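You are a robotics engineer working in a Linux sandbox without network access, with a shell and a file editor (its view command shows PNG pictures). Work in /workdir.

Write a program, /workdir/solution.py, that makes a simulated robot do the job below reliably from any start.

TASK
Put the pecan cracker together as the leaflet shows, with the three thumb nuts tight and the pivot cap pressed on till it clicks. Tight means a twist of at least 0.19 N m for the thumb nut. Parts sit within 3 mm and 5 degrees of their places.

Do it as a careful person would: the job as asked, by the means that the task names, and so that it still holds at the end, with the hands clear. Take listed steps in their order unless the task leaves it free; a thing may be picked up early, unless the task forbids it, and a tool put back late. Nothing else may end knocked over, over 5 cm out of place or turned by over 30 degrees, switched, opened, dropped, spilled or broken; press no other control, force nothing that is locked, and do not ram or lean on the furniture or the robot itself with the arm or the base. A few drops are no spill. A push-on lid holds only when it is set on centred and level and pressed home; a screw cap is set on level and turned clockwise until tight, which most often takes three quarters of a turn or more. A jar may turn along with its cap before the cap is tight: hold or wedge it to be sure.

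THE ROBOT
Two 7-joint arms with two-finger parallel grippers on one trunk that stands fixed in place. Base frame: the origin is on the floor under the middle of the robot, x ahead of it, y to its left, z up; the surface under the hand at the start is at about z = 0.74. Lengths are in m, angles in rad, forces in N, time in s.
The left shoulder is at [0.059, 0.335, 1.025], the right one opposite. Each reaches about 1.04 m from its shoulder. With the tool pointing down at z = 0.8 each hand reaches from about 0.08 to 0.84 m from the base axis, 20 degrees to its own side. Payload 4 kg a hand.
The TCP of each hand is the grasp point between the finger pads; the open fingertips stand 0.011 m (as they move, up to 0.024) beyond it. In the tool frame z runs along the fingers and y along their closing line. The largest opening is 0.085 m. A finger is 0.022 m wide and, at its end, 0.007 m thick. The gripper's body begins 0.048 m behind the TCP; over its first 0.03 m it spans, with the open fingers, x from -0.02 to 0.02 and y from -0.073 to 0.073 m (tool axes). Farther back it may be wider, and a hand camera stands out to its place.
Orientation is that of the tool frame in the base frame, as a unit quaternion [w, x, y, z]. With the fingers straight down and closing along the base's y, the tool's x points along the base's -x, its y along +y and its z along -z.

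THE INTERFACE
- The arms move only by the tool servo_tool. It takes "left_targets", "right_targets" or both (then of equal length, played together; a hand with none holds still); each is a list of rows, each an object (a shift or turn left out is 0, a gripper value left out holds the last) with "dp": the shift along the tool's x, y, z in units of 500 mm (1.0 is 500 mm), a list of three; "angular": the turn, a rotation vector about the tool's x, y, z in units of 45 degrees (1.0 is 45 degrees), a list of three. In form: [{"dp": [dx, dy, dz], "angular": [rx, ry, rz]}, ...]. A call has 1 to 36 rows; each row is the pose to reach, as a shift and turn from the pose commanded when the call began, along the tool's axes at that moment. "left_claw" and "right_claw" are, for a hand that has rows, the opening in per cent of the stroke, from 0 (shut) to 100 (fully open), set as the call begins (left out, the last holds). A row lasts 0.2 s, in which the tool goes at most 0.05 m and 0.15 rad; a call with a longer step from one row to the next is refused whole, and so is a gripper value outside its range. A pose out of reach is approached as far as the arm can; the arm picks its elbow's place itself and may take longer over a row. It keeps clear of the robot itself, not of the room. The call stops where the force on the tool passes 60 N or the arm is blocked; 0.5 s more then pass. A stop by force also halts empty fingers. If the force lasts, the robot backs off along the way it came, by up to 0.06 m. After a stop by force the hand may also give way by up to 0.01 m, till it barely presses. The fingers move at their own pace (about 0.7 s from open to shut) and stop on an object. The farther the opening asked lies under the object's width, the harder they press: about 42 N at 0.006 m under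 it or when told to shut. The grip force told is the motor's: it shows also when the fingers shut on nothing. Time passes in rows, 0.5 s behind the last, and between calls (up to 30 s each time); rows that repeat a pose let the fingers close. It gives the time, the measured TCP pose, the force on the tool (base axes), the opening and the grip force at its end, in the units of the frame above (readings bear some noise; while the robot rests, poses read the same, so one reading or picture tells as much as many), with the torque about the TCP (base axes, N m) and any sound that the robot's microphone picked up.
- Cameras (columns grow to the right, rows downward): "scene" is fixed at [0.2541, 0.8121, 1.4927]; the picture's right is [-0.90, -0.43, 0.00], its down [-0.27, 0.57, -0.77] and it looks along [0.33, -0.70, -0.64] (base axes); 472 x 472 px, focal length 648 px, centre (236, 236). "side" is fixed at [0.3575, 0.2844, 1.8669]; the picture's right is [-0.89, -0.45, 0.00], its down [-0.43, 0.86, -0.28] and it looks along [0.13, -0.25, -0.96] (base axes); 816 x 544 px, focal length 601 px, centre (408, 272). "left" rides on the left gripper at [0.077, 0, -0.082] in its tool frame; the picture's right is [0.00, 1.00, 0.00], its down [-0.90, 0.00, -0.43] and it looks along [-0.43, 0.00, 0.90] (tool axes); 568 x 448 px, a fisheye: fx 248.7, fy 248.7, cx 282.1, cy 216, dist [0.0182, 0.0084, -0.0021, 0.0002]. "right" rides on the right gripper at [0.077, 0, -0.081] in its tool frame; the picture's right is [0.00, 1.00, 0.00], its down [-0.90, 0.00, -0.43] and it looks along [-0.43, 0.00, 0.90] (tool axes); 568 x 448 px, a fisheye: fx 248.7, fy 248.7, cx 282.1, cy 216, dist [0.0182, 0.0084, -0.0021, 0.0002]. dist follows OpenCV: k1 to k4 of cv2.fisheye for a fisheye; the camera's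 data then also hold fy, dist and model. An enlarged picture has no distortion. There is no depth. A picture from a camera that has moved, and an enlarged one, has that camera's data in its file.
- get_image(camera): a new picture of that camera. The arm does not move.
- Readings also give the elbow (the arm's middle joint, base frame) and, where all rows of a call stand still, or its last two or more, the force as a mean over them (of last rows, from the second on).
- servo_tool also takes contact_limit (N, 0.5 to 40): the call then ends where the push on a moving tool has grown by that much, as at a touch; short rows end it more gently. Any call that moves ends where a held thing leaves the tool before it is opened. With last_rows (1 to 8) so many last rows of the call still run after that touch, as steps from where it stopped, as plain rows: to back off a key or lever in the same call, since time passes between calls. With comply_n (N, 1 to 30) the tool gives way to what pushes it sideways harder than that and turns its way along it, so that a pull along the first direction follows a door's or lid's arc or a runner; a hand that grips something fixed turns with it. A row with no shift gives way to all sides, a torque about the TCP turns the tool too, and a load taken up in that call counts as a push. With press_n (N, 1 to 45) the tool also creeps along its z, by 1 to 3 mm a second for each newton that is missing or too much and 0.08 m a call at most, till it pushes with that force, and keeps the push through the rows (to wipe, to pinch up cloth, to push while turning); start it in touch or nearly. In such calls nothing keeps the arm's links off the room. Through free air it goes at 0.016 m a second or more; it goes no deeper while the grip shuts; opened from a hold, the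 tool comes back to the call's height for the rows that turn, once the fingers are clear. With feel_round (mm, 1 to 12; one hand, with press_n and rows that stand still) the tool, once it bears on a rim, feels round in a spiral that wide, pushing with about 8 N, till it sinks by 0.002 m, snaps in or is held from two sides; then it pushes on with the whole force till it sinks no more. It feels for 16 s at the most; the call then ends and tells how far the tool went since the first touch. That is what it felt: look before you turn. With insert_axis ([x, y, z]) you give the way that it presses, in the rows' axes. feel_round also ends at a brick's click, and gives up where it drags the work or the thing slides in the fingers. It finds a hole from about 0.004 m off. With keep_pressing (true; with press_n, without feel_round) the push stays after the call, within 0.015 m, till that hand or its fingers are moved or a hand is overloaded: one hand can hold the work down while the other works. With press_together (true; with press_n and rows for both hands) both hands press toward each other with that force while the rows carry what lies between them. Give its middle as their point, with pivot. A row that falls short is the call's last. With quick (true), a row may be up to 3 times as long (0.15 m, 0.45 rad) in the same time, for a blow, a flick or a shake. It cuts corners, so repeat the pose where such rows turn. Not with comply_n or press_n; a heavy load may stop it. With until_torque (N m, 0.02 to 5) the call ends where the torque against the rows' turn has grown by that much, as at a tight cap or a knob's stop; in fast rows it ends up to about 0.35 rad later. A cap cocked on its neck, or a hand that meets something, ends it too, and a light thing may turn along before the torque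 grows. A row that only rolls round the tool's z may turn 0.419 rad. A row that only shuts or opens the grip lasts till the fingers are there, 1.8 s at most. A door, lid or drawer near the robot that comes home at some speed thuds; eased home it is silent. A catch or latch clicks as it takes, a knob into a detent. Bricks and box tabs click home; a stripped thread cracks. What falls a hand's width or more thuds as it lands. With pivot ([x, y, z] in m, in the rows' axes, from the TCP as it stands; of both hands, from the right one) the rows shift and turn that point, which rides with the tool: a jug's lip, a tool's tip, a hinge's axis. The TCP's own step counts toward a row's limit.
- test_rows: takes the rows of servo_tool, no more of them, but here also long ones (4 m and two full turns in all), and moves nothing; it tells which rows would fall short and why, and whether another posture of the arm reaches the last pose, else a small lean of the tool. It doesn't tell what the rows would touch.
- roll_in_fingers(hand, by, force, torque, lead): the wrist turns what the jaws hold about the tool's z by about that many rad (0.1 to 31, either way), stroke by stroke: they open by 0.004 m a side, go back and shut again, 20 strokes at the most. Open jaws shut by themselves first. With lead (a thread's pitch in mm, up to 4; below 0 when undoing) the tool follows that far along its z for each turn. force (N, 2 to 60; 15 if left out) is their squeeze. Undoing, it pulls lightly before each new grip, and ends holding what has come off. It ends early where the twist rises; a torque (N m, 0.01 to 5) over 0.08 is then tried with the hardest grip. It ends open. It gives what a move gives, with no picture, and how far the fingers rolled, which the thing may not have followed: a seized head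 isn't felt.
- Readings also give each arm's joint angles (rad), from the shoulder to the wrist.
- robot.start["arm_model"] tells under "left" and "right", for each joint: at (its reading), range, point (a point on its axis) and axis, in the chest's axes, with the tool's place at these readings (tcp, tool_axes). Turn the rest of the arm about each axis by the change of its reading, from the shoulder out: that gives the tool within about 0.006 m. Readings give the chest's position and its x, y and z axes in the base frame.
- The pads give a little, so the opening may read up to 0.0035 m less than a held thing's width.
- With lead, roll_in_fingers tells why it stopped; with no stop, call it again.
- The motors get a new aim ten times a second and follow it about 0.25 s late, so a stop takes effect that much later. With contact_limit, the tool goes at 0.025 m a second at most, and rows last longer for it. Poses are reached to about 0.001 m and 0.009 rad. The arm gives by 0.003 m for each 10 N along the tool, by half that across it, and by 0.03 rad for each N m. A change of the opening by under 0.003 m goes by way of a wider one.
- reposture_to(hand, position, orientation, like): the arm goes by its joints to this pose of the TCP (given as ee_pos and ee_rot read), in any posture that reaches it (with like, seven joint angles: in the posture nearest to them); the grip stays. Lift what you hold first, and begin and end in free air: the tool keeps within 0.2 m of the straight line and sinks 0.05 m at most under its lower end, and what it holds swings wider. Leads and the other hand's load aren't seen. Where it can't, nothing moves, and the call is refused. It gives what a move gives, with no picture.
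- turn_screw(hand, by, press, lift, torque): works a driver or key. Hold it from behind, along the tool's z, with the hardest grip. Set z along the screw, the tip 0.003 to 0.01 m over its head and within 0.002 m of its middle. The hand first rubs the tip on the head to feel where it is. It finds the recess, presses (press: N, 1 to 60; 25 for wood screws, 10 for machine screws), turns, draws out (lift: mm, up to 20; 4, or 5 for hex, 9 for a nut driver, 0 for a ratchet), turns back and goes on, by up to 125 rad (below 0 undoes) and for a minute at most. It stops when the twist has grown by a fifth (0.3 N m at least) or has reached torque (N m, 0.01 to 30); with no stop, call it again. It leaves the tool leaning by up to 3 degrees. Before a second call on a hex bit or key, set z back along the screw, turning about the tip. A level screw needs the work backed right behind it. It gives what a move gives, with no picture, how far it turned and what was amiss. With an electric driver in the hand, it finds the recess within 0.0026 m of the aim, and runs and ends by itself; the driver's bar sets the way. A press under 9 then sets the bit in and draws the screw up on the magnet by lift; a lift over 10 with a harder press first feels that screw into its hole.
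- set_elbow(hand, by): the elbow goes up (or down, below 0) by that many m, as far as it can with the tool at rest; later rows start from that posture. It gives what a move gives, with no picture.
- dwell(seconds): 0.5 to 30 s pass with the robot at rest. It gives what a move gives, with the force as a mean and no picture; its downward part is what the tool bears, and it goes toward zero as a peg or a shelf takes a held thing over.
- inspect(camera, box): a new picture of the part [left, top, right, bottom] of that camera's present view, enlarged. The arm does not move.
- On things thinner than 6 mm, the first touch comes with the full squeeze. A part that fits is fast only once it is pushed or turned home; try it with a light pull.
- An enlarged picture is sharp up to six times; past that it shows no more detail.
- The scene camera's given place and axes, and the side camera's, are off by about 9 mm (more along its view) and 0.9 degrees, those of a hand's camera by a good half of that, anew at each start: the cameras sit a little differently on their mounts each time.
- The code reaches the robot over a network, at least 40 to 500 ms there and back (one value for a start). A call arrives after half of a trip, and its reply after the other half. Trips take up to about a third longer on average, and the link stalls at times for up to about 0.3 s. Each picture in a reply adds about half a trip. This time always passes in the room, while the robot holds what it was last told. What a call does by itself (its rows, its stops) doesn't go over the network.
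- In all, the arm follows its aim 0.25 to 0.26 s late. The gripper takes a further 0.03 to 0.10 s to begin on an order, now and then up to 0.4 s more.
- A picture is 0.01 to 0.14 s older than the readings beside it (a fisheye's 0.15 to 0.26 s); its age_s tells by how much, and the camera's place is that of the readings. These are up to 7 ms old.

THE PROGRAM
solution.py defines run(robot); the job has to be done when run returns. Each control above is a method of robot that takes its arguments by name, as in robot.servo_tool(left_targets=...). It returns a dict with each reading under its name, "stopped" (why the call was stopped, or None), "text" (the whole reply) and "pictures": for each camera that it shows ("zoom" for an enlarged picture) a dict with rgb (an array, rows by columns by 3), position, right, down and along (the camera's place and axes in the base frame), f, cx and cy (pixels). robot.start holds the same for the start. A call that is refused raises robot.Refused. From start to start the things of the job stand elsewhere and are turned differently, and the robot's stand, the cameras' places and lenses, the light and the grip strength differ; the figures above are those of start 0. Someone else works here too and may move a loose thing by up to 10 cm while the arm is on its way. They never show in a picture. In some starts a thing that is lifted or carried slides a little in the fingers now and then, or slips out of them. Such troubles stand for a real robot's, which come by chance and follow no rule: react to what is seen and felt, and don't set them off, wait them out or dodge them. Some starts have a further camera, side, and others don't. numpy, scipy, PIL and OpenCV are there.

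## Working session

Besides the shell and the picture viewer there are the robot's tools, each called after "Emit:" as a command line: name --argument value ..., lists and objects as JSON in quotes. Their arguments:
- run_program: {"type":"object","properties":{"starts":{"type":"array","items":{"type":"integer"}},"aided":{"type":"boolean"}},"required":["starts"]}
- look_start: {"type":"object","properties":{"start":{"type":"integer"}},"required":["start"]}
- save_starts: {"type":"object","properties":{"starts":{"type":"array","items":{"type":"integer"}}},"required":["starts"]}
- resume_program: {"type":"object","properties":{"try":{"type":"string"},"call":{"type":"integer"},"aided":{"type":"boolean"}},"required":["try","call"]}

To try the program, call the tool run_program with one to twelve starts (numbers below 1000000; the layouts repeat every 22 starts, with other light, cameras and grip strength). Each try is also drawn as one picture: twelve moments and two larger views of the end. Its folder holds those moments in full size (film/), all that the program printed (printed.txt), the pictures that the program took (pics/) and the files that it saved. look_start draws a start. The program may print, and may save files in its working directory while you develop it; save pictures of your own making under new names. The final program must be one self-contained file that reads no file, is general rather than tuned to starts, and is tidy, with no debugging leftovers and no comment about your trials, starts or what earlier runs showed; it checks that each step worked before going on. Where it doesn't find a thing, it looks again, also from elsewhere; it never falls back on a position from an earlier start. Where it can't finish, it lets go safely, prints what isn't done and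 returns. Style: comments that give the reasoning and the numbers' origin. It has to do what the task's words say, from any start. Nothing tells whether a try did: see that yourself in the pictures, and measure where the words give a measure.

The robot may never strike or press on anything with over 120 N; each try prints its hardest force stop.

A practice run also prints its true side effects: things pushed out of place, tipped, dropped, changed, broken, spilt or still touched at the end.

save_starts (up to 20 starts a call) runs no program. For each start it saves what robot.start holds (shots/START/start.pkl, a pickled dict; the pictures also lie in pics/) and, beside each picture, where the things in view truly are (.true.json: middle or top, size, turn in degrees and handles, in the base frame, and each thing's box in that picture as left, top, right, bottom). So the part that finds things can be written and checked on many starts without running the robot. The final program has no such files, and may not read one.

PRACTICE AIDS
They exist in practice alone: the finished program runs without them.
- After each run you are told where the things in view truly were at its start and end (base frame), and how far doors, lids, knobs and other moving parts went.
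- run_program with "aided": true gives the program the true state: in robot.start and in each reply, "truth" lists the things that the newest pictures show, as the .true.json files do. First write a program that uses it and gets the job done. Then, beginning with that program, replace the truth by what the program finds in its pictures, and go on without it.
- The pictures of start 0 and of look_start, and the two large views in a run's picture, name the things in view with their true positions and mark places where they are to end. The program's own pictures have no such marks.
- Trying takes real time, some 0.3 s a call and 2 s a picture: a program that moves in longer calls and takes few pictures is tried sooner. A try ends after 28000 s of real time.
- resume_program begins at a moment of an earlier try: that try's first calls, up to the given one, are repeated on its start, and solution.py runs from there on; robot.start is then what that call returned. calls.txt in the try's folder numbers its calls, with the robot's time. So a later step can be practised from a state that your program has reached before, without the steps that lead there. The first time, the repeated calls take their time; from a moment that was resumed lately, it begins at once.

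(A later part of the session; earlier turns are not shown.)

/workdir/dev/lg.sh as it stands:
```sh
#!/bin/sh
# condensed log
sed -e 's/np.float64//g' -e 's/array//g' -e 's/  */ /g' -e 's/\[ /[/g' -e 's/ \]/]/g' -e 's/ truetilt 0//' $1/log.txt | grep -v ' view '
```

```bash
cd /workdir; dev/lg.sh runs/027_start315 | awk '/MOUNT lever/{f=1} f' | grep -v " find " | awk '/DRAG_BED/{f=1} /CLEAR_HAND/{f=0} f' | cut -c1-250 | head -34; for s in 336 337; do dev/lg.sh runs/027_start$s | grep "conta=40" | cut -c1-200 | head -4; done
```

```text
1230 DRAG_BED call 270
1235 play l 22 t=931 goal [659.4 68.6 845.9] off [-0.07 0.37 0.1] 0.2 open 85.1 G0 F [-0.6 0.7 0.7] M [0. 0.03 0.] q567 0.3 1.3 0.9 
1237 fit#49 see_bed bed v [38] q 0.70 seen 1.21 moved [1.04 0.29 0.24] [0.01 0.01 0.06] lean 0.0 err [0.29 -0.49 0.24] yaw 0
1238 play l 2 t=933 goal [660.4 68.9 826.2] off [0.47 1. -0.35] 0.2 open 41.4 G0 F [0. 0.1 -0.2] M [-0.01 0.02 0.] q567 0.3 1.2 0.9 
1240 play l 12 t=936 goal [660.4 68.9 786.2] off [-0.43 -0.2 -0.15] 0.1 open 41.4 G0 F [-0.4 0.3 0.1] M [0.01 0. 0.02] q567 0.3 1.2 0.9 conta=8 
1243 play l 3 t=938 goal [660.4 68.9 786.1] off [-0.17 -0.18 0.16] 0.1 open 32.1 G38 F [0.9 0.1 0.7] M [-0.1 0.5 -0.31] q567 0.3 1.2 0.9 
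1250 play l 17 t=942 goal [631.1 64.3 786.1] off [10.69 4.16 0.04] 1.8 open 38.0 G38 F [20.2 0.7 -0.3] M [-0.21 -0.13 -0.86] q567 0.2 1.1 0.5 conta=40 
1253 play l 3 t=944 goal [631.1 64.3 786.1] off [10.59 3.86 0.14] 1.5 open 46.3 G0 F [1.1 0.9 -0.3] M [-0.03 0.03 -0.01] q567 0.2 1.1 0.5 
1254 play l 4 t=945 goal [632.5 64.9 846.] off [-1.97 -0.27 0.01] 0.3 open 46.3 G0 F [-0.4 0. 0.5] M [-0.02 -0.01 -0.01] q567 0.2 1.2 0.5 
1255 play l 3 t=947 goal [632.2 64.8 846.] off [-1.64 -0.33 -0.09] 0.3 open 85.3 G0 F [-0.1 0.9 -0.2] M [0. 0. -0.01] q567 0.2 1.2 0.5 
1258 fit#50 see_bed bed v [39] q 0.25 seen 1.18 moved [-2.8 2.71 -0.13] [-0.01 0.01 -0.69] lean 0.0 err [-4.03 -0.17 -0.13] yaw 16
1258 TROUBLE the bed isn't where it was
1312 DRAG_BED call 296
1324 play l 21 t=1004 goal [639.9 72.4 845.] off [-0.57 -0.48 -0.09] 0.3 open 85.3 G0 F [0.1 0.3 0.1] M [0. -0.01 0.] q567 0.4 1.2 0.7 
1326 fit#52 see_bed bed v [46] q 0.72 seen 1.18 moved [-0.13 0.41 0.5] [0.03 0.02 0.04] lean 0.0 err [0.46 -0.01 0.5] yaw -0
1327 play l 2 t=1006 goal [639.8 72.8 826.4] off [-0.36 -0.46 -0.51] 0.2 open 42.1 G0 F [0.1 0.2 -0.8] M [0.01 -0.01 -0.01] q567 0.4 1.2 0.7 
1329 play l 12 t=1009 goal [639.8 72.8 786.4] off [-0.06 0.04 -0.11] 0.2 open 42.1 G0 F [0.2 0.6 1.] M [0.04 -0.01 0.02] q567 0.4 1.1 0.7 conta=8 
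1331 play l 3 t=1010 goal [639.7 72.8 786.4] off [-0.22 -0.08 0.11] 0.2 open 32.3 G38 F [-2. 0.2 0.3] M [-0.05 0.1 -0.25] q567 0.4 1.1 0.7 
1335 play l 8 t=1013 goal [631. 64.5 786.] off [9.87 4.02 -0.2] 1.9 open 37.6 G38 F [16.8 -0.1 -0.1] M [-0.04 -0.23 -1.06] q567 0.3 1.1 0.4 conta=40 
1337 play l 3 t=1015 goal [631. 64.5 786.] off [10.07 3.72 -0.1] 1.8 open 45.9 G0 F [-0.5 -0.2 -0.2] M [-0.03 -0.01 -0.04] q567 0.3 1.1 0.4 
1338 play l 4 t=1016 goal [632.8 65.1 846.] off [-1.68 0.21 0.55] 0.3 open 45.9 G0 F [0.1 -0.2 0.1] M [0.03 0.01 0.] q567 0.3 1.2 0.4 
1339 play l 3 t=1018 goal [632.5 65.1 846.] off [-1.45 0.2 0.49] 0.3 open 85.3 G0 F [1.1 0. 0.2] M [-0.03 -0.01 0.02] q567 0.3 1.2 0.4 
1341 fit#53 see_bed bed v [47] q 0.24 seen 1.20 moved [-2.76 3.2 -0.28] [-0.01 0.02 -0.65] lean 0.0 err [-3.82 0.21 -0.28] yaw 16
1341 TROUBLE the bed isn't where it was
1416 DRAG_BED call 332
1429 play l 21 t=1102 goal [638.9 72.5 844.9] off [0.38 0.17 -0.25] 0.4 open 85.3 G0 F [-0.5 -0.3 -0.2] M [0.04 0.02 0.01] q567 -0.0 1.2 0.9 
1431 fit#55 see_bed bed v [56] q 0.70 seen 1.21 moved [0.09 0.09 0.51] [0.03 0.03 0.08] lean 0.0 err [0.72 -0.18 0.51] yaw -0
1432 play l 2 t=1104 goal [639.1 72.6 826.4] off [0.35 0.42 -0.32] 0.3 open 42.1 G0 F [-0.5 0.1 -0.3] M [0.01 0. 0.02] q567 -0.0 1.1 0.9 
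1434 play l 12 t=1107 goal [639.1 72.6 786.4] off [0.05 0.12 0.68] 0.3 open 42.1 G0 F [0.2 0.4 -0.4] M [0.02 0.03 0.01] q567 -0.0 1.1 0.9 conta=8 
1436 play l 3 t=1109 goal [639.1 72.6 786.5] off [-0.42 0.01 0.86] 0.2 open 31.7 G38 F [0.1 0.8 -0.2] M [-0.03 -0.12 0.04] q567 -0.0 1.1 0.9 
1440 play l 8 t=1111 goal [631. 64.6 786.9] off [9.53 3.74 -0.2] 2.1 open 37.8 G38 F [15.5 2.6 -0.2] M [-0.14 -0.04 -1.05] q567 -0.1 1.1 0.7 conta=40 
1442 play l 3 t=1113 goal [631. 64.6 786.9] off [9.73 3.44 -0.1] 1.9 open 46.1 G0 F [0.1 -0.8 0.1] M [-0.01 -0.03 -0.01] q567 -0.1 1.1 0.7 
1444 play l 4 t=1114 goal [632.9 65.2 846.9] off [-0.56 -1.32 0.22] 0.4 open 46.1 G0 F [-0.6 -0.4 -0.6] M [0.02 0.02 0.01] q567 -0.1 1.2 0.6 
1445 play l 3 t=1116 goal [632.8 65. 846.9] off [-0.47 -1.03 0.08] 0.4 open 84.5 G0 F [-0.1 -0.7 0.3] M [0.01 0. -0.02] q567 -0.1 1.2 0.6 
1336 play r 16 t=1016 goal [597.6 -28.4 787.2] off [9.86 0.7 -0.63] 1.9 open 36.3 G28 F [16.8 4.9 0.1] M [-0.22 -0.05 -0.65] q567 0.1 1.0 -1.7 conta=40 
1419 play r 7 t=1100 goal [597.4 -28. 785.6] off [8.16 0.48 -1.1] 2.0 open 36.5 G27 F [16.2 3.4 -4.2] M [-0.07 -0.01 -0.89] q567 0.1 1.0 -1.7 conta=40 
1511 play r 7 t=1190 goal [597.3 -27.7 785.7] off [7.6 0.67 -1.1] 2.0 open 36.7 G28 F [13.5 5. -2.] M [0.13 -0.18 -0.8] q567 0.1 1.0 -1.7 conta=40 
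1608 play r 6 t=1281 goal [597.9 -29. 785.6] off [7.18 0.38 -0.75] 2.2 open 36.1 G27 F [16.2 5.4 -0.1] M [0.11 -0.16 -0.82] q567 0.1 1.0 -1.7 conta=40 
1366 play l 19 t=1022 goal [627.7 67.5 785.9] off [12.88 3. 0.52] 2.1 open 38.4 G39 F [19.5 0.4 0.3] M [-0.38 -0.1 -1.18] q567 0.2 1.0 0.5 conta=40 
1460 play l 9 t=1101 goal [628.2 66.8 783.8] off [11.52 4.14 0.55] 2.1 open 38.4 G38 F [19.7 0.2 0.] M [-0.08 -0.17 -1.27] q567 0.4 1.1 0.4 conta=40 
1577 play l 8 t=1210 goal [629.3 65. 787.2] off [9.43 3.36 0.1] 2.0 open 37.0 G39 F [16.6 0.7 -0.3] M [0.03 -0.22 -0.96] q567 0.2 1.1 0.5 conta=40 
1675 play l 8 t=1289 goal [628.7 65.9 785.6] off [8.86 2.92 -0.15] 2.0 open 37.7 G39 F [19.3 2. -0.1] M [-0.02 -0.22 -1.1] q567 0.5 1.1 0.3 conta=40 
```

```bash
cd /workdir; ls; wc -l src/*.py; cat mk.sh; cat src/p1.py
```

```text
__pycache__
dev
mk.sh
out
pics
runs
shots
solution.py
src
start0
  233 src/p1.py
  319 src/p2.py
  192 src/p3.py
  151 src/p4.py
  580 src/p5.py
 1475 total
#!/bin/sh
cd /workdir; if [ "$1" = final ]; then cat src/p[1-5].py > solution.py; else cat src/p[1-5].py dev/log.py $1 > solution.py; fi; python -m py_compile solution.py && wc -l solution.py
"""Assemble the pecan cracker: find the parts with the hand cameras, then fit them one by one."""
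import collections
import functools
import itertools

import cv2
import numpy as np
from scipy.sparse import csr_matrix
from scipy.spatial.transform import Rotation

MM = 1e-3
DEG = np.pi / 180
TABLE = 0.74                       # height of the work surface, from the task's text
AHEAD, ACROSS, UP = np.eye(3)


class Trouble(Exception):
    """A step didn't work; the text says which."""


# ---------------------------------------------------------------- poses (4 x 4 matrices)

def frame(place=(0, 0, 0), turn=(0, 0, 0)):
    T = np.eye(4)
    T[:3, :3], T[:3, 3] = Rotation.from_rotvec(turn).as_matrix(), place
    return T


def flat(x, y, z, yaw=0.0):
    return frame((x, y, z), (0, 0, yaw))


def shifted(T, by):
    return frame(by) @ T


def raised(T, by):
    return shifted(T, by * UP)


def levelled(T):
    """T with the axis that stands most upright set quite upright."""
    axis = T[:3, np.abs(T[2, :3]).argmax()]
    return nudged(T, np.r_[0, 0, 0, np.cross(axis * np.sign(axis[2]), UP)])


def on_table(T):
    return flat(*T[:2, 3], TABLE, lean_and_yaw(T)[1])


def apply(T, points):
    return np.asarray(points) @ T[:3, :3].T + T[:3, 3]


def rotvec(R):
    return Rotation.from_matrix(R[:3, :3]).as_rotvec()


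def wrap(angle):
    return (angle + np.pi) % (2 * np.pi) - np.pi


def lean_and_yaw(R):
    """Split a rotation into a yaw and, after it, a lean (a level rotation vector)."""
    axis = np.cross(UP, R[:3, 2])
    size = np.linalg.norm(axis)
    lean = axis / size * np.arctan2(size, R[2, 2]) if size > 1e-9 else np.zeros(3)
    rest = frame(turn=-lean)[:3, :3] @ R[:3, :3]
    return lean, np.arctan2(rest[1, 0], rest[0, 0])


def nudged(T, step):
    """T shifted by step[:3] and turned about its own origin by step[3:], in base axes."""
    out = frame(turn=step[3:]) @ T
    out[:3, 3] = T[:3, 3] + step[:3]
    return out


def difference(T, start):
    """The step that takes start to T, as nudged() takes it."""
    return np.r_[T[:3, 3] - start[:3, 3], rotvec(T[:3, :3] @ start[:3, :3].T)]


inv, norm = np.linalg.inv, np.linalg.norm
DOWN = np.diag([-1.0, 1.0, -1.0, 1.0])     # fingers down, the camera on the side of the base's -x


# ---------------------------------------------------------------- the arms

REACH = 0.725       # shoulder to wrist: the arm model gives 0.735 m stretched out, less a margin
WRIST = 0.309       # wrist centre to TCP, from the arm model
STROKE = 0.085


def fingertip(opening):
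    """How far the fingertips stand beyond the TCP: an arc through the task's 11 mm (open) and 24 mm."""
    return np.interp(opening / MM, (0, 30, 47, 62, 77, 85), (24, 23.6, 21.5, 18.5, 14.2, 11)) * MM


class Arm:
    """One arm with its gripper and camera.

    servo_tool counts from the pose last commanded, which no reading tells: the joints move in steps
    of 0.1 degrees, so the tool stands up to a millimetre beside it. A Kalman filter over the readings
    therefore keeps track of the commanded pose, and moves are worked out from that.
    """
    NOISE = np.diag([0.5 * MM] * 3 + [0.004] * 3) ** 2

    def __init__(self, robot, name):
        self.robot, self.name, self.side = robot, name, 1 if name == "left" else -1
        points = robot.start["arm_model"][name]["point"]
        self.shoulder = np.add(robot.start["chest position"], (*points[0][:2], points[1][2]))
        self.stuck = False         # it has fallen short of a pose
        self.twisted = False       # its wrist may have flipped, or its elbow wandered off
        self.read(robot.start)
        self.aim, self.doubt, self.posture = self.pose, self.NOISE, self.joints
        self.lens = robot.start["pictures"][name]
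        self.mounts = [inv(self.pose) @ camera_pose(self.lens)]
        self.fix = np.eye(4)       # from the camera's stated pose to its true one
        self.calibrated = False
        self.home = flat(0.40, 0.45 * self.side, 1.08, 0.7 * self.side) @ DOWN      # clear of the other arm's work
        self.shunned = []          # poses that it tried in vain

    def read(self, reply):
        w, x, y, z = reply[self.name + "_ee_rot"]
        self.pose = frame(reply[self.name + "_ee_pos"], Rotation.from_quat((x, y, z, w)).as_rotvec())
        self.opening = reply[self.name + "_opening"]
        self.force, self.torque = np.array(reply[self.name + "_force"]), np.array(reply[self.name + "_ft_torque"])
        self.joints = reply[self.name + "_joint angles"]
        self.twisted |= self.joints[5] < 0.3 or self.pose[2, 2] > -0.5      # a nearly straight wrist, a steep lean
        self.reply = reply

    @property
    def mount(self):
        """The camera's stated pose in the tool frame, averaged, since the tool's readings are noisy."""
        return nudged(self.mounts[0], np.mean([difference(m, self.mounts[0]) for m in self.mounts], axis=0))

    def stretch(self, T):
        return norm(apply(T, (0, 0, -WRIST)) - self.shoulder)

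    def drawn_in(self, T):
        """T, moved level toward the shoulder as far as it takes to reach it."""
        out = apply(T, (0, 0, -WRIST)) - self.shoulder
        excess = 1 - np.sqrt(REACH ** 2 - out[2] ** 2) / norm(out[:2])
        return shifted(T, -max(excess, 0) * out * (1, 1, 0))

    def bearing(self, point):
        return np.arctan2(*(point - self.shoulder)[1::-1])

    def winding(self, T):
        """The tool's heading against the arm's direction, in 0..2 pi; the last joint reads about pi less this."""
        return self.side * (lean_and_yaw(T @ DOWN)[1] - self.bearing(apply(T, (0, 0, -WRIST)))) % (2 * np.pi)

    def path(self, goals, step, swing=0.14):
        """Rows from the commanded pose through the goals, turning the way that the last joint allows."""
        poses, here = [], self.aim
        wound = np.pi - self.joints[6]
        wound += wrap(self.winding(here) - wound)
        for goal in goals:
            # Near the last joint's stops the elbow swings to help: half a radian outward, hardly inward.
            ends = [w for w in self.winding(goal) + np.array([-2, 0, 2]) * np.pi if -0.5 < w < 2 * np.pi - 0.1
                    or abs(w - wound) < 0.2]
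            end = min(ends, key=lambda w: abs(w - wound))
            (lean0, yaw0), (lean1, yaw1) = lean_and_yaw(here @ DOWN), lean_and_yaw(goal @ DOWN)
            turn = self.side * (end - wound)
            turn += wrap(yaw1 - yaw0 - turn)
            way = goal[:3, 3] - here[:3, 3]
            count = int(np.ceil(max(norm(way) / step, (abs(turn) + norm(lean1 - lean0)) / swing, 1e-6)))
            for u in np.arange(1, count + 1) / count:
                poses.append(frame(here[:3, 3] + u * way, lean0 + u * (lean1 - lean0))
                             @ flat(0, 0, 0, yaw0 + u * turn) @ DOWN)
            here, wound = goal, end
        return poses

    def play(self, poses, opening=None, **options):
        """Send absolute poses as rows. Returns why the robot stopped early, or None."""
        if opening is not None:
            options[self.name + "_claw"] = float(np.clip(100 * opening / STROKE, 0, 100))
        for first in range(0, len(poses), 36):
            steps = [inv(self.aim) @ T for T in poses[first:first + 36]]
            rows = [{"dp": (s[:3, 3] / 0.5).tolist(), "angular": (rotvec(s) / (45 * DEG)).tolist()} for s in steps]
            self.read(self.robot.servo_tool(**{self.name + "_targets": rows}, **options))
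            short = "out of reach" in self.reply["text"]
            stopped, self.stuck = self.reply["stopped"] or ("out of reach" if short else None), self.stuck or short
            if stopped:
                self.aim, self.doubt = self.pose, self.NOISE
                return stopped
            self.track(self.aim @ steps[-1])
        return None

    def track(self, aim):
        spread = np.eye(6)      # an error of the heading becomes one of place over the way gone
        spread[:3, 3:] = np.cross(np.eye(3), aim[:3, 3] - self.aim[:3, 3]).T
        self.aim, self.doubt = aim, spread @ self.doubt @ spread.T + self.NOISE / 100
        if norm(self.force) < 4:            # in contact the arm gives, and the reading misleads
            gain = self.doubt @ inv(self.doubt + self.NOISE)
            self.aim = nudged(aim, gain @ difference(self.pose, aim))
            self.doubt = self.doubt - gain @ self.doubt

    def move(self, *goals, step=0.04, rest=2, **options):
        """Go through the goals and rest there for some rows: a picture is a row older than its reading."""
        poses = self.path(goals, step)
        return self.play(poses + poses[-1:] * rest, **options)

    def straighten(self):
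        """Go home by the joints, into the posture of the start."""
        x, y, z, w = Rotation.from_matrix(self.home[:3, :3]).as_quat().tolist()
        self.read(self.robot.reposture_to(hand=self.name, position=self.home[:3, 3].tolist(), orientation=[w, x, y, z],
                                          like=list(self.posture)))
        self.aim, self.doubt, self.stuck, self.twisted = self.pose, self.NOISE, False, False

    def grip(self, opening):
        self.play([self.aim] * 3, opening)

    def look(self, point, radius):
        """An enlarged picture of what lies within radius of a point."""
        x, y, z = apply(inv(self.pose @ self.mount @ self.fix), point)
        off = np.arctan2(np.hypot(x, y), z)
        centre = np.array([self.lens["cx"], self.lens["cy"]]) + self.lens["f"] * off * np.array([x, y]) / np.hypot(x, y)
        size = np.array(self.lens["rgb"].shape[1::-1])
        half = np.clip(self.lens["f"] * np.arctan2(radius, norm((x, y, z))), 48, 170)    # 48 px: sixfold
        centre = np.clip(centre, half, size - half)
        reply = self.robot.inspect(camera=self.name, box=[int(v) for v in (*centre - half, *centre + half)])
        picture = reply["pictures"]["zoom"]
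        self.mounts.append(inv(self.pose) @ camera_pose(picture))
        return View(picture, self)


def camera_pose(picture):
    T = np.eye(4)
    axes = np.array([picture["right"], picture["down"], picture["along"]]).T
    T[:3, :3], T[:3, 3] = Rotation.from_matrix(axes).as_matrix(), picture["position"]
    return T
```

```bash
cd /workdir; cat src/p2.py src/p3.py
```

```text
# ---------------------------------------------------------------- shapes (given in mm)

def ring(x, y, r):
    a = np.arange(24) * 15 * DEG
    return np.c_[x + r * np.cos(a), y + r * np.sin(a)]


def outline(x0, x1, y0, y1, r=0, r1=None):
    """A rectangle, counterclockwise; its corners have the radius r, or r1 at the x1 end."""
    y0, y1 = sorted((y0, y1))
    if not r:
        return np.array([(x1, y1), (x0, y1), (x0, y0), (x1, y0)], float)
    r1 = r1 or r
    corners = (x1 - r1, y1 - r1, r1), (x0 + r, y1 - r, r), (x0 + r, y0 + r, r), (x1 - r1, y0 + r1, r1)
    return np.array([(x + q * np.cos(a), y + q * np.sin(a)) for k, (x, y, q) in enumerate(corners)
                     for a in (k + np.linspace(0, 1, 6)) * 90 * DEG])


def level(polygon, z):
    return np.c_[polygon, np.full(len(polygon), z)]


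def prism(polygon, z0, z1):
    return np.array([level(polygon, z0), level(polygon, z1)])


def box(x0, x1, y0, y1, z0, z1, r=0, r1=None):
    return prism(outline(x0, x1, y0, y1, r, r1), z0, z1)


def lathe(x, y, *profile):
    return np.array([level(ring(x, y, r), z) for r, z in profile])


def lying(solid):
    """A solid laid down so that its height runs along x."""
    return solid[..., [2, 0, 1]]


def unit(v):
    return v / (norm(v, axis=-1, keepdims=True) + 1e-12)


class Shape:
    """Convex solids, each a stack of polygons, and marks (outlines drawn on them).

    It keeps their faces as planes, and points along their edges with the normals of the two faces there.
    Within a hollow (a shape too) there are no edges.
    """

    def __init__(self, solids, marks=(), hollow=None, step=1.5):
        self.solids, self.marks, self.hollow, self.step, self.planes = solids, marks, hollow, step * MM, []
        edges = []      # start, end, the two normals, the solid's number
        for k, s in enumerate(solids):
            after, corners = np.roll(s, -1, 1), s.shape[1]
            sides = unit(np.cross(after[1:] - s[:-1], s[1:] - after[:-1]))
            top = unit(np.cross(s[0], after[0]).sum(0))
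            faces = np.concatenate([np.tile(-top, (1, corners, 1)), sides, np.tile(top, (1, corners, 1))])
            normals = np.vstack([*sides, -top, top])
            self.planes.append((normals, (normals * np.vstack([*s[:-1], s[0, 0], s[-1, 0]])).sum(1) * MM))
            for group in (s, after, faces[:-1], faces[1:]), (s[:-1], s[1:], np.roll(sides, 1, 1), sides):
                edges += [(*e, k) for e in zip(*(g.reshape(-1, 3) for g in group))]
        for mark in marks:
            face = unit(np.cross(mark, np.roll(mark, -1, 0)).sum(0))
            edges += [(a, b, face, 0 * face, -1) for a, b in zip(mark, np.roll(mark, -1, 0))]
        a, b, face1, face2, owner = (np.array(column) for column in zip(*edges))
        length = norm(b - a, axis=1)
        count = np.maximum(1, np.round(length / step)).astype(int)
        i = np.repeat(np.arange(len(a)), count)
        along = np.concatenate([(np.arange(n) + 0.5) / n for n in count])
        points = (a[i] + (b - a)[i] * along[:, None]) * MM
        keep = np.ones(len(i), bool)
        for k, (normals, offsets) in enumerate(self.planes + (hollow.planes if hollow else [])):      # nor where solids join
            keep &= ((points @ normals.T - offsets).max(1) > 0.1 * MM) | (owner[i] == k) | (owner[i] < 0)
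        i, self.points = i[keep], points[keep]
        self.tangents, self.weights = unit(b - a)[i], (length / count)[i] / step
        self.face1, self.face2 = face1[i], face2[i]
        self.sharp = (self.face1 * self.face2).sum(1) < 0.85      # else a facet of a round surface
        self.middle = (self.points.min(0) + self.points.max(0)) / 2
        self.radius = norm(self.points - self.middle, axis=1).max()
        self.corners = np.vstack([s.reshape(-1, 3) for s in solids]) * MM
        self.probes = np.vstack([self.points[::2], [s.mean((0, 1)) * MM for s in solids]])      # to test for overlap

    def laid(self, up):
        """The pose in which it lies on z = 0 (to the whole mm), with that axis up and its middle over the origin."""
        T = frame(turn=np.cross(up, UP) * np.pi / 2 + (np.pi * (up[2] < 0), 0, 0))
        return shifted(T, -np.r_[apply(T, self.middle)[:2], apply(T, self.corners)[:, 2].min().round(3)])

    def facing(self, eye):
        """Of each edge point, how many of its two faces are turned to the eye; with one it is an outline."""
        return sum((eye @ n.T > (self.points * n).sum(1)).astype(int) for n in (self.face1, self.face2))

    def hides(self, eye, points, margin=-0.15 * MM):
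        hidden = np.zeros(len(points), bool)
        for normals, offsets in self.planes:      # clip the line of sight against each solid
            a, b = points @ normals.T - offsets - margin, eye @ normals.T - offsets - margin
            t = a / np.where(a == b, 1, a - b)
            hidden |= np.where(a > 0, np.where(b > 0, 2, t), 0).max(1) < np.where((a <= 0) & (b > 0), t, 1).min(1)
        return hidden

    def gap(self, points):
        """How far the nearest of the points lies outside (near corners somewhat less)."""
        return min((points @ normals.T - offsets).max(1).min() for normals, offsets in self.planes)


# All sizes below were measured in enlarged pictures of the parts, taken from several sides.

def bed_shape():
    """Origin under the middle of the slab, x toward the lever; the ram's line is y = 12."""
    slab = [level(outline(c - 144.8, 144.8 - c, c - 55.7, 55.7 - c, 11.8 - c), z)
            for c, z in ((1.4, 2.4), (0, 3.8), (0, 12.4), (1.4, 13.8))]
    solids = [np.array(slab), box(-140.9, -129.1, -9.75, 33.75, 13.8, 31.2),
              lathe(-113, 12, (3, 14), (3, 51.45), (2, 53)), lathe(84, -18, (5, 13.8), (5, 41.3), (3.7, 43.3))]
    for s in 1, -1:
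        solids += [box(x0, x1, 12 + s * y0, 12 + s * y1, 13.8, top) for x0, x1, y0, y1, top in (
            (-25.65, 5.8, 10.8, 37.65, 33.9), (-129.1, -100.4, 15.8, 21.75, 21.4), (-88.3, -31.8, 23.8, 27.8, 20.5),
            (-92.2, -88.3, 16.3, 27.8, 20.5), (-31.8, -26.5, 16.3, 27.8, 20.5))]
        solids += [lathe(-10, 12 + s * 28, (3, 33.9), (3, 56.1), (2, 57.65)),
                   lathe(128.9, -18 + s * 19.5, (3.7, 13.8), (3.7, 23.4), (2.2, 25.4))]
    return Shape(solids, [level(outline(-129.25, -38.85, -49.2, -32.85), 14.3)])


def pin(x, y):
    return lathe(x, y, (4, 19.5), (4, 36.7), (1.85, 40))


def hole(x, r, z):
    """The rim of a hole; at z = 0 it faces down."""
    return level(ring(x, 0, r), z)[::1 if z else -1]


@functools.cache
def hand_shape(opening, whole=True):
    """The gripper at an opening (whole mm) in the tool frame; else its fingers alone, as its camera sees them."""
    tip, half = fingertip(opening * MM) / MM, opening / 2
    solids = [box(-20, 20, -half - 31, half + 31, -78, -48)]
    for s in 1, -1:
        solids += [box(-11, 11, s * half, s * (half + 7), tip - 37.5, tip),
                   np.array([level(outline(-11, 11, s * half, s * (half + out)), z)
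                             for out, z in ((31, -48), (14, tip - 12))])]
    if whole:
        solids += [box(-40, 40, -40, 40, -300, -78), box(40, 100, -45, 45, -120, -72)]
    return Shape(solids, step=3)


BED = bed_shape()
SLAB = Shape(BED.solids[:1], step=3)
ANVIL = Shape([box(-14.8, 14.8, -14.9, 14.9, -0.3, 25.5, 0.9), lying(lathe(0, 10.1, (9.1, 14.8), (9.1, 26.9)))],
              [hole(0, 3.9, 25.5), hole(0, 3.9, 0)])
RAM = Shape([box(-59.7, 8.1, -9.8, 9.8, 0.2, 19.3), lying(lathe(0, 9.75, (8.9, -71.8), (8.9, -59.7))), pin(0, 0)])
KEEPER = Shape([box(-38, 38, -13.8, 13.8, 0, 9.3, 2.9)], [hole(-28, 3.8, 9.6), hole(28, 3.8, 9.6)])
BAR = Shape([box(-40.4, 39.9, -9.45, 9.45, -0.2, 9.45, 4.5, 9.4)], [hole(-30, 4.7, 10), hole(30, 4.7, 10)])
GUARD = Shape([lying(prism(np.array([(22.9, 0), (22.9, 32.7), (15.6, 39.7), (-15.6, 39.7), (-22.9, 32.7), (-22.9, 0)]),
                           -27.3, 27.3))], hollow=Shape([box(-30, 30, -20, 20, -1, 30)]))
NUT = Shape([lathe(0, 0, (12.15, 5.35), (12.15, 15.05)), lathe(0, 0, (7.55, 0), (7.55, 5.35))],
            [hole(0, 3.2, 15.15), hole(0, 4.35, 0)])
CAP = Shape([lathe(0, 0, (8.4, 0), (10, 3), (10, 11), (7.9, 15.45))], [hole(0, 7.9, 15.45), hole(0, 5.5, 0)])
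LEVER = Shape([lathe(0, 0, (12.9, 0), (12.9, 19.6)), box(-8.8, 8.8, -8.8, 38.8, 0, 19.6, 8.7), pin(0, 30),
               box(0, 84.2, -5.8, 5.8, 2, 15),
               lying(lathe(0, 11, (8, 84.2), (9.4, 90), (9.4, 140), (8, 151), (3, 156)))], [hole(0, 5.5, 19.9)])
TRAY = Shape([box(-94.5, 94.5, -49.5, 49.5, 0, 4, 10)] + [box(-87, 87, s * 44.5, s * 49.3, 4, 9.5) for s in (1, -1)]
             + [box(x, x + 4.8, -42, 42, 4, 9.5) for x in (-94.3, 89.5)])


def on_page(points):
    """From (across, up the page) to the leaflet's frame; the page leans back by 30 degrees."""
    return np.array(points) @ [(1, 0, 0), (0, 0.495, 0.869)] + (0, -0.3, 2.2)


LEAFLET = Shape([lying(prism(np.array([(0, 2), (193, 2), (150, 265)]), -210, 210))],
                [on_page(outline(*panel)) for panel in ((-100, 0, 8, 183), (101, 202, 8, 95), (-200, 101, 95, 183),
                                                        (107, 175, 33, 58))], step=3)


# ---------------------------------------------------------------- seeing

class View:
    """One enlarged (so undistorted) picture from a hand camera."""

    def __init__(self, picture, arm):
        self.arm, self.stated, self.f = arm, camera_pose(picture), picture["f"]
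        self.centre = np.array([picture["cx"], picture["cy"]]) - 0.5
        self.tool, self.hand = self.stated @ inv(arm.mount), hand_shape(round(arm.opening / MM), False)
        # Logarithms make an edge as strong in shade as in light; the offset keeps the grain of black down.
        r, g, b = np.log(cv2.GaussianBlur(picture["rgb"].astype(np.float32), (0, 0), 0.8) + 25).transpose(2, 0, 1)
        self.image = np.dstack([(r + g + b) / 3, 2 * (r - g), b - (r + g) / 2])
        light = self.image[..., 0]
        low, high = np.percentile(light, (65, 90))
        self.image -= np.median(self.image[(light >= low) & (light <= high)], axis=0)     # the table becomes 0, 0, 0
        self.plans = {}

    @property
    def pose(self):
        return self.stated @ self.arm.fix

    def project(self, points):
        local = apply(inv(self.pose), points)
        return self.f * local[..., :2] / np.maximum(local[..., 2:], MM) + self.centre

    def sees(self, points, things=()):
        """Which points are in the picture, and hidden neither by the hand nor by things (shape, pose)."""
        pixels = self.project(points)
        seen = ((pixels > 4) & (pixels < np.array(self.image.shape[1::-1]) - 5)).all(1)
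        for shape, T, margin in [(self.hand, self.tool, 1.5 * MM)] + [(*thing, 0.2 * MM) for thing in things]:
            back = inv(T)
            seen[seen] = ~shape.hides(apply(back, self.pose[:3, 3]), apply(back, points[seen]), margin)
        return seen

    def sample(self, pixels):
        pixels = pixels.astype(np.float32)
        return cv2.remap(self.image, pixels[..., 0], pixels[..., 1], cv2.INTER_LINEAR, borderMode=cv2.BORDER_REPLICATE)

    def edges(self, shape, T, things, reach):
        """Look for the shape's visible edges within reach of where they should be.

        Returns a dict of arrays: the points, each edge's normal in the picture and how far along it
        (pixels) and how strong the edge found is.
        """
        eye = apply(inv(T), self.pose[:3, 3])
        facing = shape.facing(eye)
        i = np.flatnonzero((facing == 1) | (facing == 2) & shape.sharp)
        i = i[self.sees(apply(T, shape.points[i]), things)]
        i = i[~shape.hides(eye, shape.points[i])]
        if len(i) < 6:
            return None
        points = apply(T, shape.points[i])
        pixels = self.project(points)
        along = unit(self.project(points + shape.tangents[i] @ T[:3, :3].T * 0.1 * MM) - pixels)
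        across = along[:, ::-1] * (-1, 1)
        scale = self.f / apply(inv(self.pose), points)[:, 2]        # pixels a metre
        span = max(2.0, reach * np.median(scale))
        steps = np.arange(-int(span) - 3, int(span) + 4)
        profile = np.mean([self.sample((pixels + k * along)[:, None] + across[:, None] * steps[:, None])
                           for k in (-1.5, 0, 1.5)], axis=0)
        slope = norm(profile[:, 2:] - profile[:, :-2], axis=2) / 2
        before, here, after, steps = slope[:, :-2], slope[:, 1:-1], slope[:, 2:], steps[2:-2]
        merit = (here >= before) * (here > after) * np.sqrt(here) * np.exp(-0.5 * (steps / (0.6 * span)) ** 2)
        best = np.arange(len(i)), merit.argmax(1)
        before, here, after = before[best], here[best], after[best]
        between = np.clip(0.5 * (before - after) / np.minimum(before - 2 * here + after, -1e-9), -0.5, 0.5)
        return dict(points=points, across=across, scale=scale, off=steps[best[1]] + between, weight=shape.weights[i],
                    strength=here * (merit[best] > 0), rim=facing[i] == 1)

    def plan(self, cell):
        """The picture redrawn on the table's plane: its first cell's place, colours, validity and edges by direction."""
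        key = cell, self.arm.fix.tobytes()
        if key not in self.plans:
            corners = np.array([(0, 0), (0, 1), (1, 0), (1, 1)]) * self.image.shape[1::-1]
            rays = np.c_[(corners - self.centre) / self.f, np.ones(4)] @ self.pose[:3, :3].T
            ground = self.pose[:2, 3] + rays[:, :2] * (self.pose[2, 3] - TABLE) / np.maximum(-rays[:, 2:], 0.3)
            low, high = np.maximum(ground.min(0), WORKTOP[0]), np.minimum(ground.max(0), WORKTOP[1])
            x, y = np.meshgrid(*(np.arange(a, max(b, a + 0.02), cell / 2) for a, b in zip(low, high)), indexing="ij")
            points = np.dstack([x, y, np.full(x.shape, TABLE)])
            size = y.shape[1] // 2, y.shape[0] // 2
            fine = self.sample(self.project(points[:2 * size[1], :2 * size[0]]))
            colours = cv2.resize(fine, size, interpolation=cv2.INTER_AREA)
            rough = points[::6, ::6]
            valid = self.sees(rough.reshape(-1, 3)).reshape(rough.shape[:2]).astype(np.uint8)
            valid = cv2.erode(np.kron(valid, np.ones((3, 3), np.uint8)), np.ones((3, 3)))[:size[1], :size[0]]
            gx, gy = (cv2.Sobel(colours, cv2.CV_32F, *d) / 8 for d in ((0, 1), (1, 0)))
            twice = ((gx + 1j * gy) ** 2).sum(2)       # squared, so that an edge's two senses add up
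            strength = np.sqrt(np.abs(twice))
            strength = strength ** 2 / (strength ** 2 + 0.03 ** 2) * valid
            ways = [strength * np.cos(np.angle(twice) - k * np.pi / 6).clip(0) ** 4 for k in range(12)]
            ways = np.array([cv2.dilate(w.astype(np.float32), np.ones((2, 2))) for w in ways] + [valid], np.float32)
            self.plans[key] = low + cell / 4, colours, ways
        return self.plans[key]


MOUNT_DOUBT = np.array([5 * MM, 5 * MM, 12 * MM] + [0.7 * DEG] * 3)      # the task's figures; most along the view
WORKTOP = np.array([(0.22, -0.68), (1.10, 0.68)])      # the part of the table that either hand can get at


def fit(shape, T, views, doubt, reaches, things=(), axes=np.eye(3), calibrate=False):
    """Move a shape until its edges lie on those in the views.

    doubt is how far T may be off (mm along, then degrees about the axes); reaches are the ever narrower
    search widths (mm). With calibrate, the cameras' mounts are corrected along with it. Returns the pose,
    the share of the outline that was found where it should be, and the length of outline seen.
    """
    start, arms = T, list({view.arm: 0 for view in views}) if calibrate else []
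    turn = np.kron(np.eye(2), axes)
    prior = np.diag(np.r_[np.zeros(6), np.tile(1 / MOUNT_DOUBT, len(arms))] ** 2)
    prior[:6, :6] = turn @ np.diag((np.multiply(doubt, [MM] * 3 + [DEG] * 3)) ** -2.0) @ turn.T
    for reach in np.multiply(reaches, MM):
        rows, found = [], []
        for view in views:
            e = view.edges(shape, T, things, reach)
            if e is None:
                continue
            local = apply(inv(view.pose), e["points"])
            slope = np.c_[e["across"], -(e["across"] * local[:, :2]).sum(1) / local[:, 2]]
            base = slope @ view.pose[:3, :3].T
            row = np.zeros((len(local), len(prior)))
            row[:, :6] = np.c_[base, np.cross(e["points"] - T[:3, 3], base)]
            if calibrate:
                k = 6 + 6 * arms.index(view.arm)
                row[:, k:k + 6] = -np.c_[slope, np.cross(local, slope)]
            rows.append(row)
            found.append(e)
        if not rows:
            return T, 0.0, 0.0
        J, e = np.vstack(rows), {key: np.concatenate([f[key] for f in found]) for key in found[0]}
        off, blur = e["off"] / e["scale"], np.maximum(0.2 * MM, 0.5 / e["scale"])
        gone = np.concatenate([difference(T, start)] + [difference(arm.fix, np.eye(4)) for arm in arms])
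        step = np.zeros(len(prior))
        for _ in range(6):
            width = np.maximum(blur, reach / 4)
            w = e["weight"] * np.minimum(e["strength"] / 0.05, 1) ** 2 / (1 + ((off - J @ step) / width) ** 2)
            w /= (3 * width) ** 2       # neighbouring points err alike, so each counts for little
            step = np.linalg.solve(J.T @ (J * w[:, None]) + prior, J.T @ (w * off) - prior @ gone)
        T = nudged(T, step[:6])
        for k, arm in enumerate(arms, 1):
            arm.fix = arm.fix @ frame(step[6 * k:6 * k + 3], step[6 * k + 3:6 * k + 6])
    good = np.minimum(e["strength"] / 0.02, 1) ** 2 / (1 + ((off - J @ step) / (2.5 * blur)) ** 4)
    weight = e["weight"] * e["rim"]
    return T, (good * weight).sum() / (weight.sum() + 1e-9), weight.sum() * shape.step


# ---------------------------------------------------------------- finding things

# Paints as boxes in a View's three channels (lightness, red against green, blue), measured under many lights.
GREEN = [((-1.3, -0.9, -0.2), (-0.3, -0.25, 0.2))]
RED = [((-1.4, 0.5, -0.8), (0.1, 2.5, 0.0))]
GOLD = [((-1.3, -0.25, -1.1), (0.4, 0.7, -0.2)), ((0.08, -0.3, -0.3), (0.6, 0.3, 0.2))]      # or glaring
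BLACK = [((-2.0, -0.22, -0.1), (-0.5, 0.2, 0.2))]
GREY = [((-1.2, -0.2, -0.1), (-0.4, 0.15, 0.2))]
STEEL = [((-0.75, -0.25, -0.12), (0.6, 0.15, 0.25))]
CLEAR = [((-0.5, -0.22, -0.08), (0.0, -0.04, 0.12))]
PRINT = [((-1.6, -0.9, -0.3), (-0.2, -0.1, 0.2))]
TILE = 16


class Kind:
    """What a sort of thing looks like.

    That is its shape and paint, the turn after which it looks the same, the grid on which it's searched (mm),
    and which of its axes may point up after a fall.
    """

    def __init__(self, name, shape, paint, period=360, cell=2.0, falls=(), spots=None, yaws=None):
        self.name, self.shape, self.paint, self.period, self.cell = name, shape, paint, period * DEG, cell * MM
        self.rough, self.yaws = Shape(shape.solids, shape.marks, shape.hollow, 2.5 * cell), yaws
        self.rests = [shape.laid(up) for up in (UP, *falls)]
        corners = shape.solids[0].reshape(-1, 3)
        if spots is None:
            spots = (0.38 * corners.mean(0) + 0.62 * corners)[np.linspace(0, len(corners) - 1, 12).astype(int)]
        self.spots = spots * MM       # where the paint should show

    def painted(self, colours):
        return np.any([((colours > low) & (colours < high)).all(-1) for low, high in self.paint], axis=0)

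    def search(self, view, cover, rest):
        """Slide the outline over the view at every yaw; the best (score, pose) of each tile of the table."""
        origin, colours, ways = view.plan(self.cell)
        paint = (self.painted(colours) * ways[-1]).astype(np.float32)
        pad = TILE + int(2 * self.shape.radius / self.cell)
        layers = np.pad(np.concatenate([ways, paint[None]]), ((0, 0), (pad, pad), (pad, pad)))
        windows = np.lib.stride_tricks.sliding_window_view(layers, (TILE, TILE), axis=(1, 2))
        around = np.ones((TILE + int(self.shape.radius / self.cell),) * 2)
        worth = cv2.dilate(cv2.dilate(paint, np.ones((3, 3))) * ways[:-1].max(0), around)
        period = self.period if abs(rest[2, 2]) > 0.5 else 2 * np.pi
        count = int(period * self.shape.radius / (3 * self.cell)) + 1
        yaws = np.linspace(0, period, count, endpoint=False) if self.yaws is None else self.yaws
        poses, eye = np.array([flat(0, 0, 0, yaw) @ rest for yaw in yaws]), view.pose[:3, 3]
        turns = poses[:, :3, :3]
        points, spots = (np.array([apply(T, p) for T in poses]) for p in (self.rough.points, self.spots))
        tangents = self.rough.tangents @ turns.transpose(0, 2, 1)

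        def cells(p):      # where points show on the table's plane, as corners of windows
            ground = eye[:2] + (p - eye)[..., :2] * (eye[2] - TABLE) / np.maximum(eye[2] - p[..., 2:], 0.01)
            index = np.ceil((ground - origin) / self.cell).astype(int) + pad - TILE // 2
            return np.clip(index, 0, np.subtract(windows.shape[1:3], 1)).T

        tiles = np.argwhere(worth[TILE // 2::TILE, TILE // 2::TILE] > 0.5) * TILE + TILE // 2
        centres = level(origin + tiles * self.cell, TABLE)
        corners = centres[:, None] + level(outline(-1, 1, -1, 1) * TILE * self.cell / 2, 5 * MM)
        found = []
        for centre in centres[view.sees(corners.reshape(-1, 3), cover).reshape(-1, 4).any(1)]:
            yaw, k = np.nonzero(self.rough.facing(((eye - centre - poses[:, None, :3, 3]) @ turns)[:, 0]) == 1)
            p, t = points[yaw, k] + centre, tangents[yaw, k]
            along = t[:, :2] + t[:, 2:] * (p - eye)[:, :2] / np.maximum(eye[2] - p[:, 2:], 0.01)
            way = np.round(np.arctan2(along[:, 0], -along[:, 1]) / (15 * DEG)).astype(int) % 12
            i, j = cells(p)
            weight = (self.rough.weights[k] * norm(along, axis=1).clip(0, 1)).astype(np.float32)
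            share = csr_matrix((weight, (yaw, np.arange(len(k)))))       # adds up each yaw's points
            least = min(0.7, 0.06 / self.shape.radius) * (share @ np.ones(len(k)))       # big things may be cut off
            seen = np.maximum(share @ windows[12, i, j, TILE // 2, TILE // 2], least)
            score = share @ windows[way, i, j].reshape(len(k), -1) / seen[:, None]
            i, j = cells(spots + centre)
            score += 0.3 * (windows[13, i, j].mean(0).reshape(score.shape) - 1)
            best, di, dj = np.unravel_index(score.argmax(), (len(turns), TILE, TILE))
            place = centre + np.array([di - TILE // 2, dj - TILE // 2, 0]) * self.cell
            found.append((score.max(), shifted(poses[best], place), eye))
        return found

    def rate(self, T, views, cover, doubt, reaches, axes=np.eye(3)):
        """Fit from T. Returns a score from 0 to 1 (edges and paint are right, and enough shows) and the pose."""
        T, quality, seen = fit(self.shape, T, views, doubt, reaches, cover, axes)
        points = apply(T, self.spots)
        hits = np.concatenate([self.painted(view.sample(view.project(points)[None])[0])[view.sees(points, cover)]
                               for view in views])
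        paint = hits.mean() if len(hits) else 0.7
        return quality * min(1, 0.3 + paint) * min(1, seen / min(4 * self.shape.radius, 0.12)), T

    def settle(self, T, views, cover, reaches):
        """Fit a thing that lies level; what looks nearly the same when turned is tried that way too."""
        count = {"ram": 2, "bar": 2, "anvil": 4}.get(self.name, 1)
        pivot = frame(apply(T, self.shape.middle * (self.name != "anvil", 1, 1)))       # the anvil's nose counts for little
        starts = [pivot @ flat(0, 0, 0, k * 2 * np.pi / count) @ inv(pivot) @ T for k in range(count)]
        doubt = (10, 10, 0.3, 0.2, 0.2, 10) if views[0].arm.calibrated else (10, 10, 12, 1, 1, 10)
        return max((self.rate(start, views, cover, doubt, reaches) for start in starts), key=first)

    def alike(self, T):
        """The poses in which it looks the same as in T, with the same side up."""
        if abs(T[2, 2]) < 0.5:
            return [T]
        return [T @ flat(0, 0, 0, yaw) for yaw in np.arange(0, 6.2, self.period or 20 * DEG)]

    def apart(self, A, B):
        """The distance and the angle between two of its poses."""
        step = difference(A, B)
        turn = wrap(lean_and_yaw(inv(B) @ A)[1] * 2 * np.pi / self.period) * self.period / 2 / np.pi if self.period else 0
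        return norm(step[:3]), max(abs(turn), np.arccos(np.clip(A[:3, 2] @ B[:3, 2], -1, 1)))


def first(pair):
    return pair[0]


class Thing:
    def __init__(self, kind, pose):
        self.kind, self.name, self.shape, self.pose = kind, kind.name, kind.shape, pose
        self.step = None        # once it sits on the bed, the leaflet's step that put it there

    @property
    def middle(self):
        return apply(self.pose, self.shape.middle)

    @property
    def side_up(self):
        return tuple(levelled(self.pose)[2, :3].round())

    def gap(self, shape, T):
        """The room between this thing and another shape, if under 3 cm; below 0 they overlap."""
        ours, theirs = apply(self.pose, self.shape.corners), apply(T, shape.corners)
        apart = np.maximum(ours.min(0) - theirs.max(0), theirs.min(0) - ours.max(0)).max()
        if apart > 0.03:
            return apart
        between = inv(self.pose) @ T
        return min(self.shape.gap(apply(between, shape.probes)), shape.gap(apply(inv(between), self.shape.probes)))


KINDS = {kind.name: kind for kind in (
    Kind("bed", BED, GREEN, cell=5),
    Kind("leaflet", LEAFLET, PRINT, cell=6, yaws=np.arange(-110, -69, 2.5) * DEG,       # it faces the reader
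         spots=on_page([(-180, 25), (-55, 27), (30, 52), (60, 42), (160, 55), (115, 55), (-175, 115), (-75, 115)])),
    Kind("lever", LEVER, RED, cell=3), Kind("tray", TRAY, GREY, 180, cell=4), Kind("bar", BAR, GOLD),
    Kind("keeper", KEEPER, BLACK, 180), Kind("ram", RAM, STEEL, falls=[ACROSS, -ACROSS]),
    Kind("anvil", ANVIL, STEEL, falls=[-UP, ACROSS, -ACROSS, AHEAD]),
    Kind("guard", GUARD, CLEAR, 180, falls=[-UP, ACROSS, AHEAD],
         spots=np.array([(x, s * y, z) for x in (-12, 12) for s in (1, -1) for y, z in ((20, 12), (20, 25), (8, 37))])),
    Kind("nut", NUT, GOLD, 0, 1.5, [-UP, AHEAD]), Kind("cap", CAP, BLACK, 0, 1.5, [-UP, AHEAD]))}


def cover_of(things):
    """What can hide a thing: all but the clear guard."""
    return [(thing.shape, thing.pose) for thing in things if thing.name != "guard"]


def floor_at(point, things):
    """How high over the table a small thing would lie here: in the tray, or on the bed's slab."""
    for thing in things:
        if thing.name in ("tray", "bed") and thing.shape.hides(
                apply(inv(thing.pose), point + UP), apply(inv(thing.pose), [(*point[:2], TABLE)]))[0]:
            return thing.shape.solids[0][..., 2].max() * MM
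    return 0.0


def matches(kind, views, others, rest, reaches, misses):
    """Yields (score, pose) for the likeliest few places of a kind lying so, where no other thing is.

    A place counts for less each time that the hand went there in vain (misses): it may be a mere likeness.
    """
    cover, tried = cover_of(others), []
    large = [(shape, T) for shape, T in cover if shape.radius > 0.12]
    for score, T, eye in sorted((c for view in views for c in kind.search(view, large, rest)), key=first, reverse=True):
        if score < 0.3 or len(tried) == 5:
            return
        middle = apply(T, kind.shape.middle)
        T = shifted(T, (eye - middle) * floor_at(middle, others) / (eye - middle)[2])       # along the line of sight
        if any(kind.apart(T, other) < (4 * kind.cell,) for other in tried) or any(
                thing.gap(kind.shape, T) < -4 * MM or norm(thing.middle - apply(T, kind.shape.middle)) < 12 * MM
                for thing in others if thing.name != "tray"):
            continue
        tried.append(T)
        score, T = kind.settle(T, views, cover, reaches)
        score *= 0.7 ** sum(norm(apply(T, kind.shape.middle) - miss) < 0.015 for miss in misses)
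        yield score, T
        if score > 0.85:
            return


def find(kind, views, others, fallen=False, misses=()):
    """The best match for a kind as (score, pose), or None. Unless it may have fallen, it's taken to be upright."""
    reaches = [kind.cell / MM * k for k in (2.5, 1.5, 1)] + [1.5] + [0.8] * fallen        # its sides differ in details
    rests = kind.rests if fallen else kind.rests[:1]
    found = [match for rest in rests for match in matches(kind, views, others, rest, reaches, misses)]
    return max((match for match in found if match[0] > 0.4), key=first, default=None)
```

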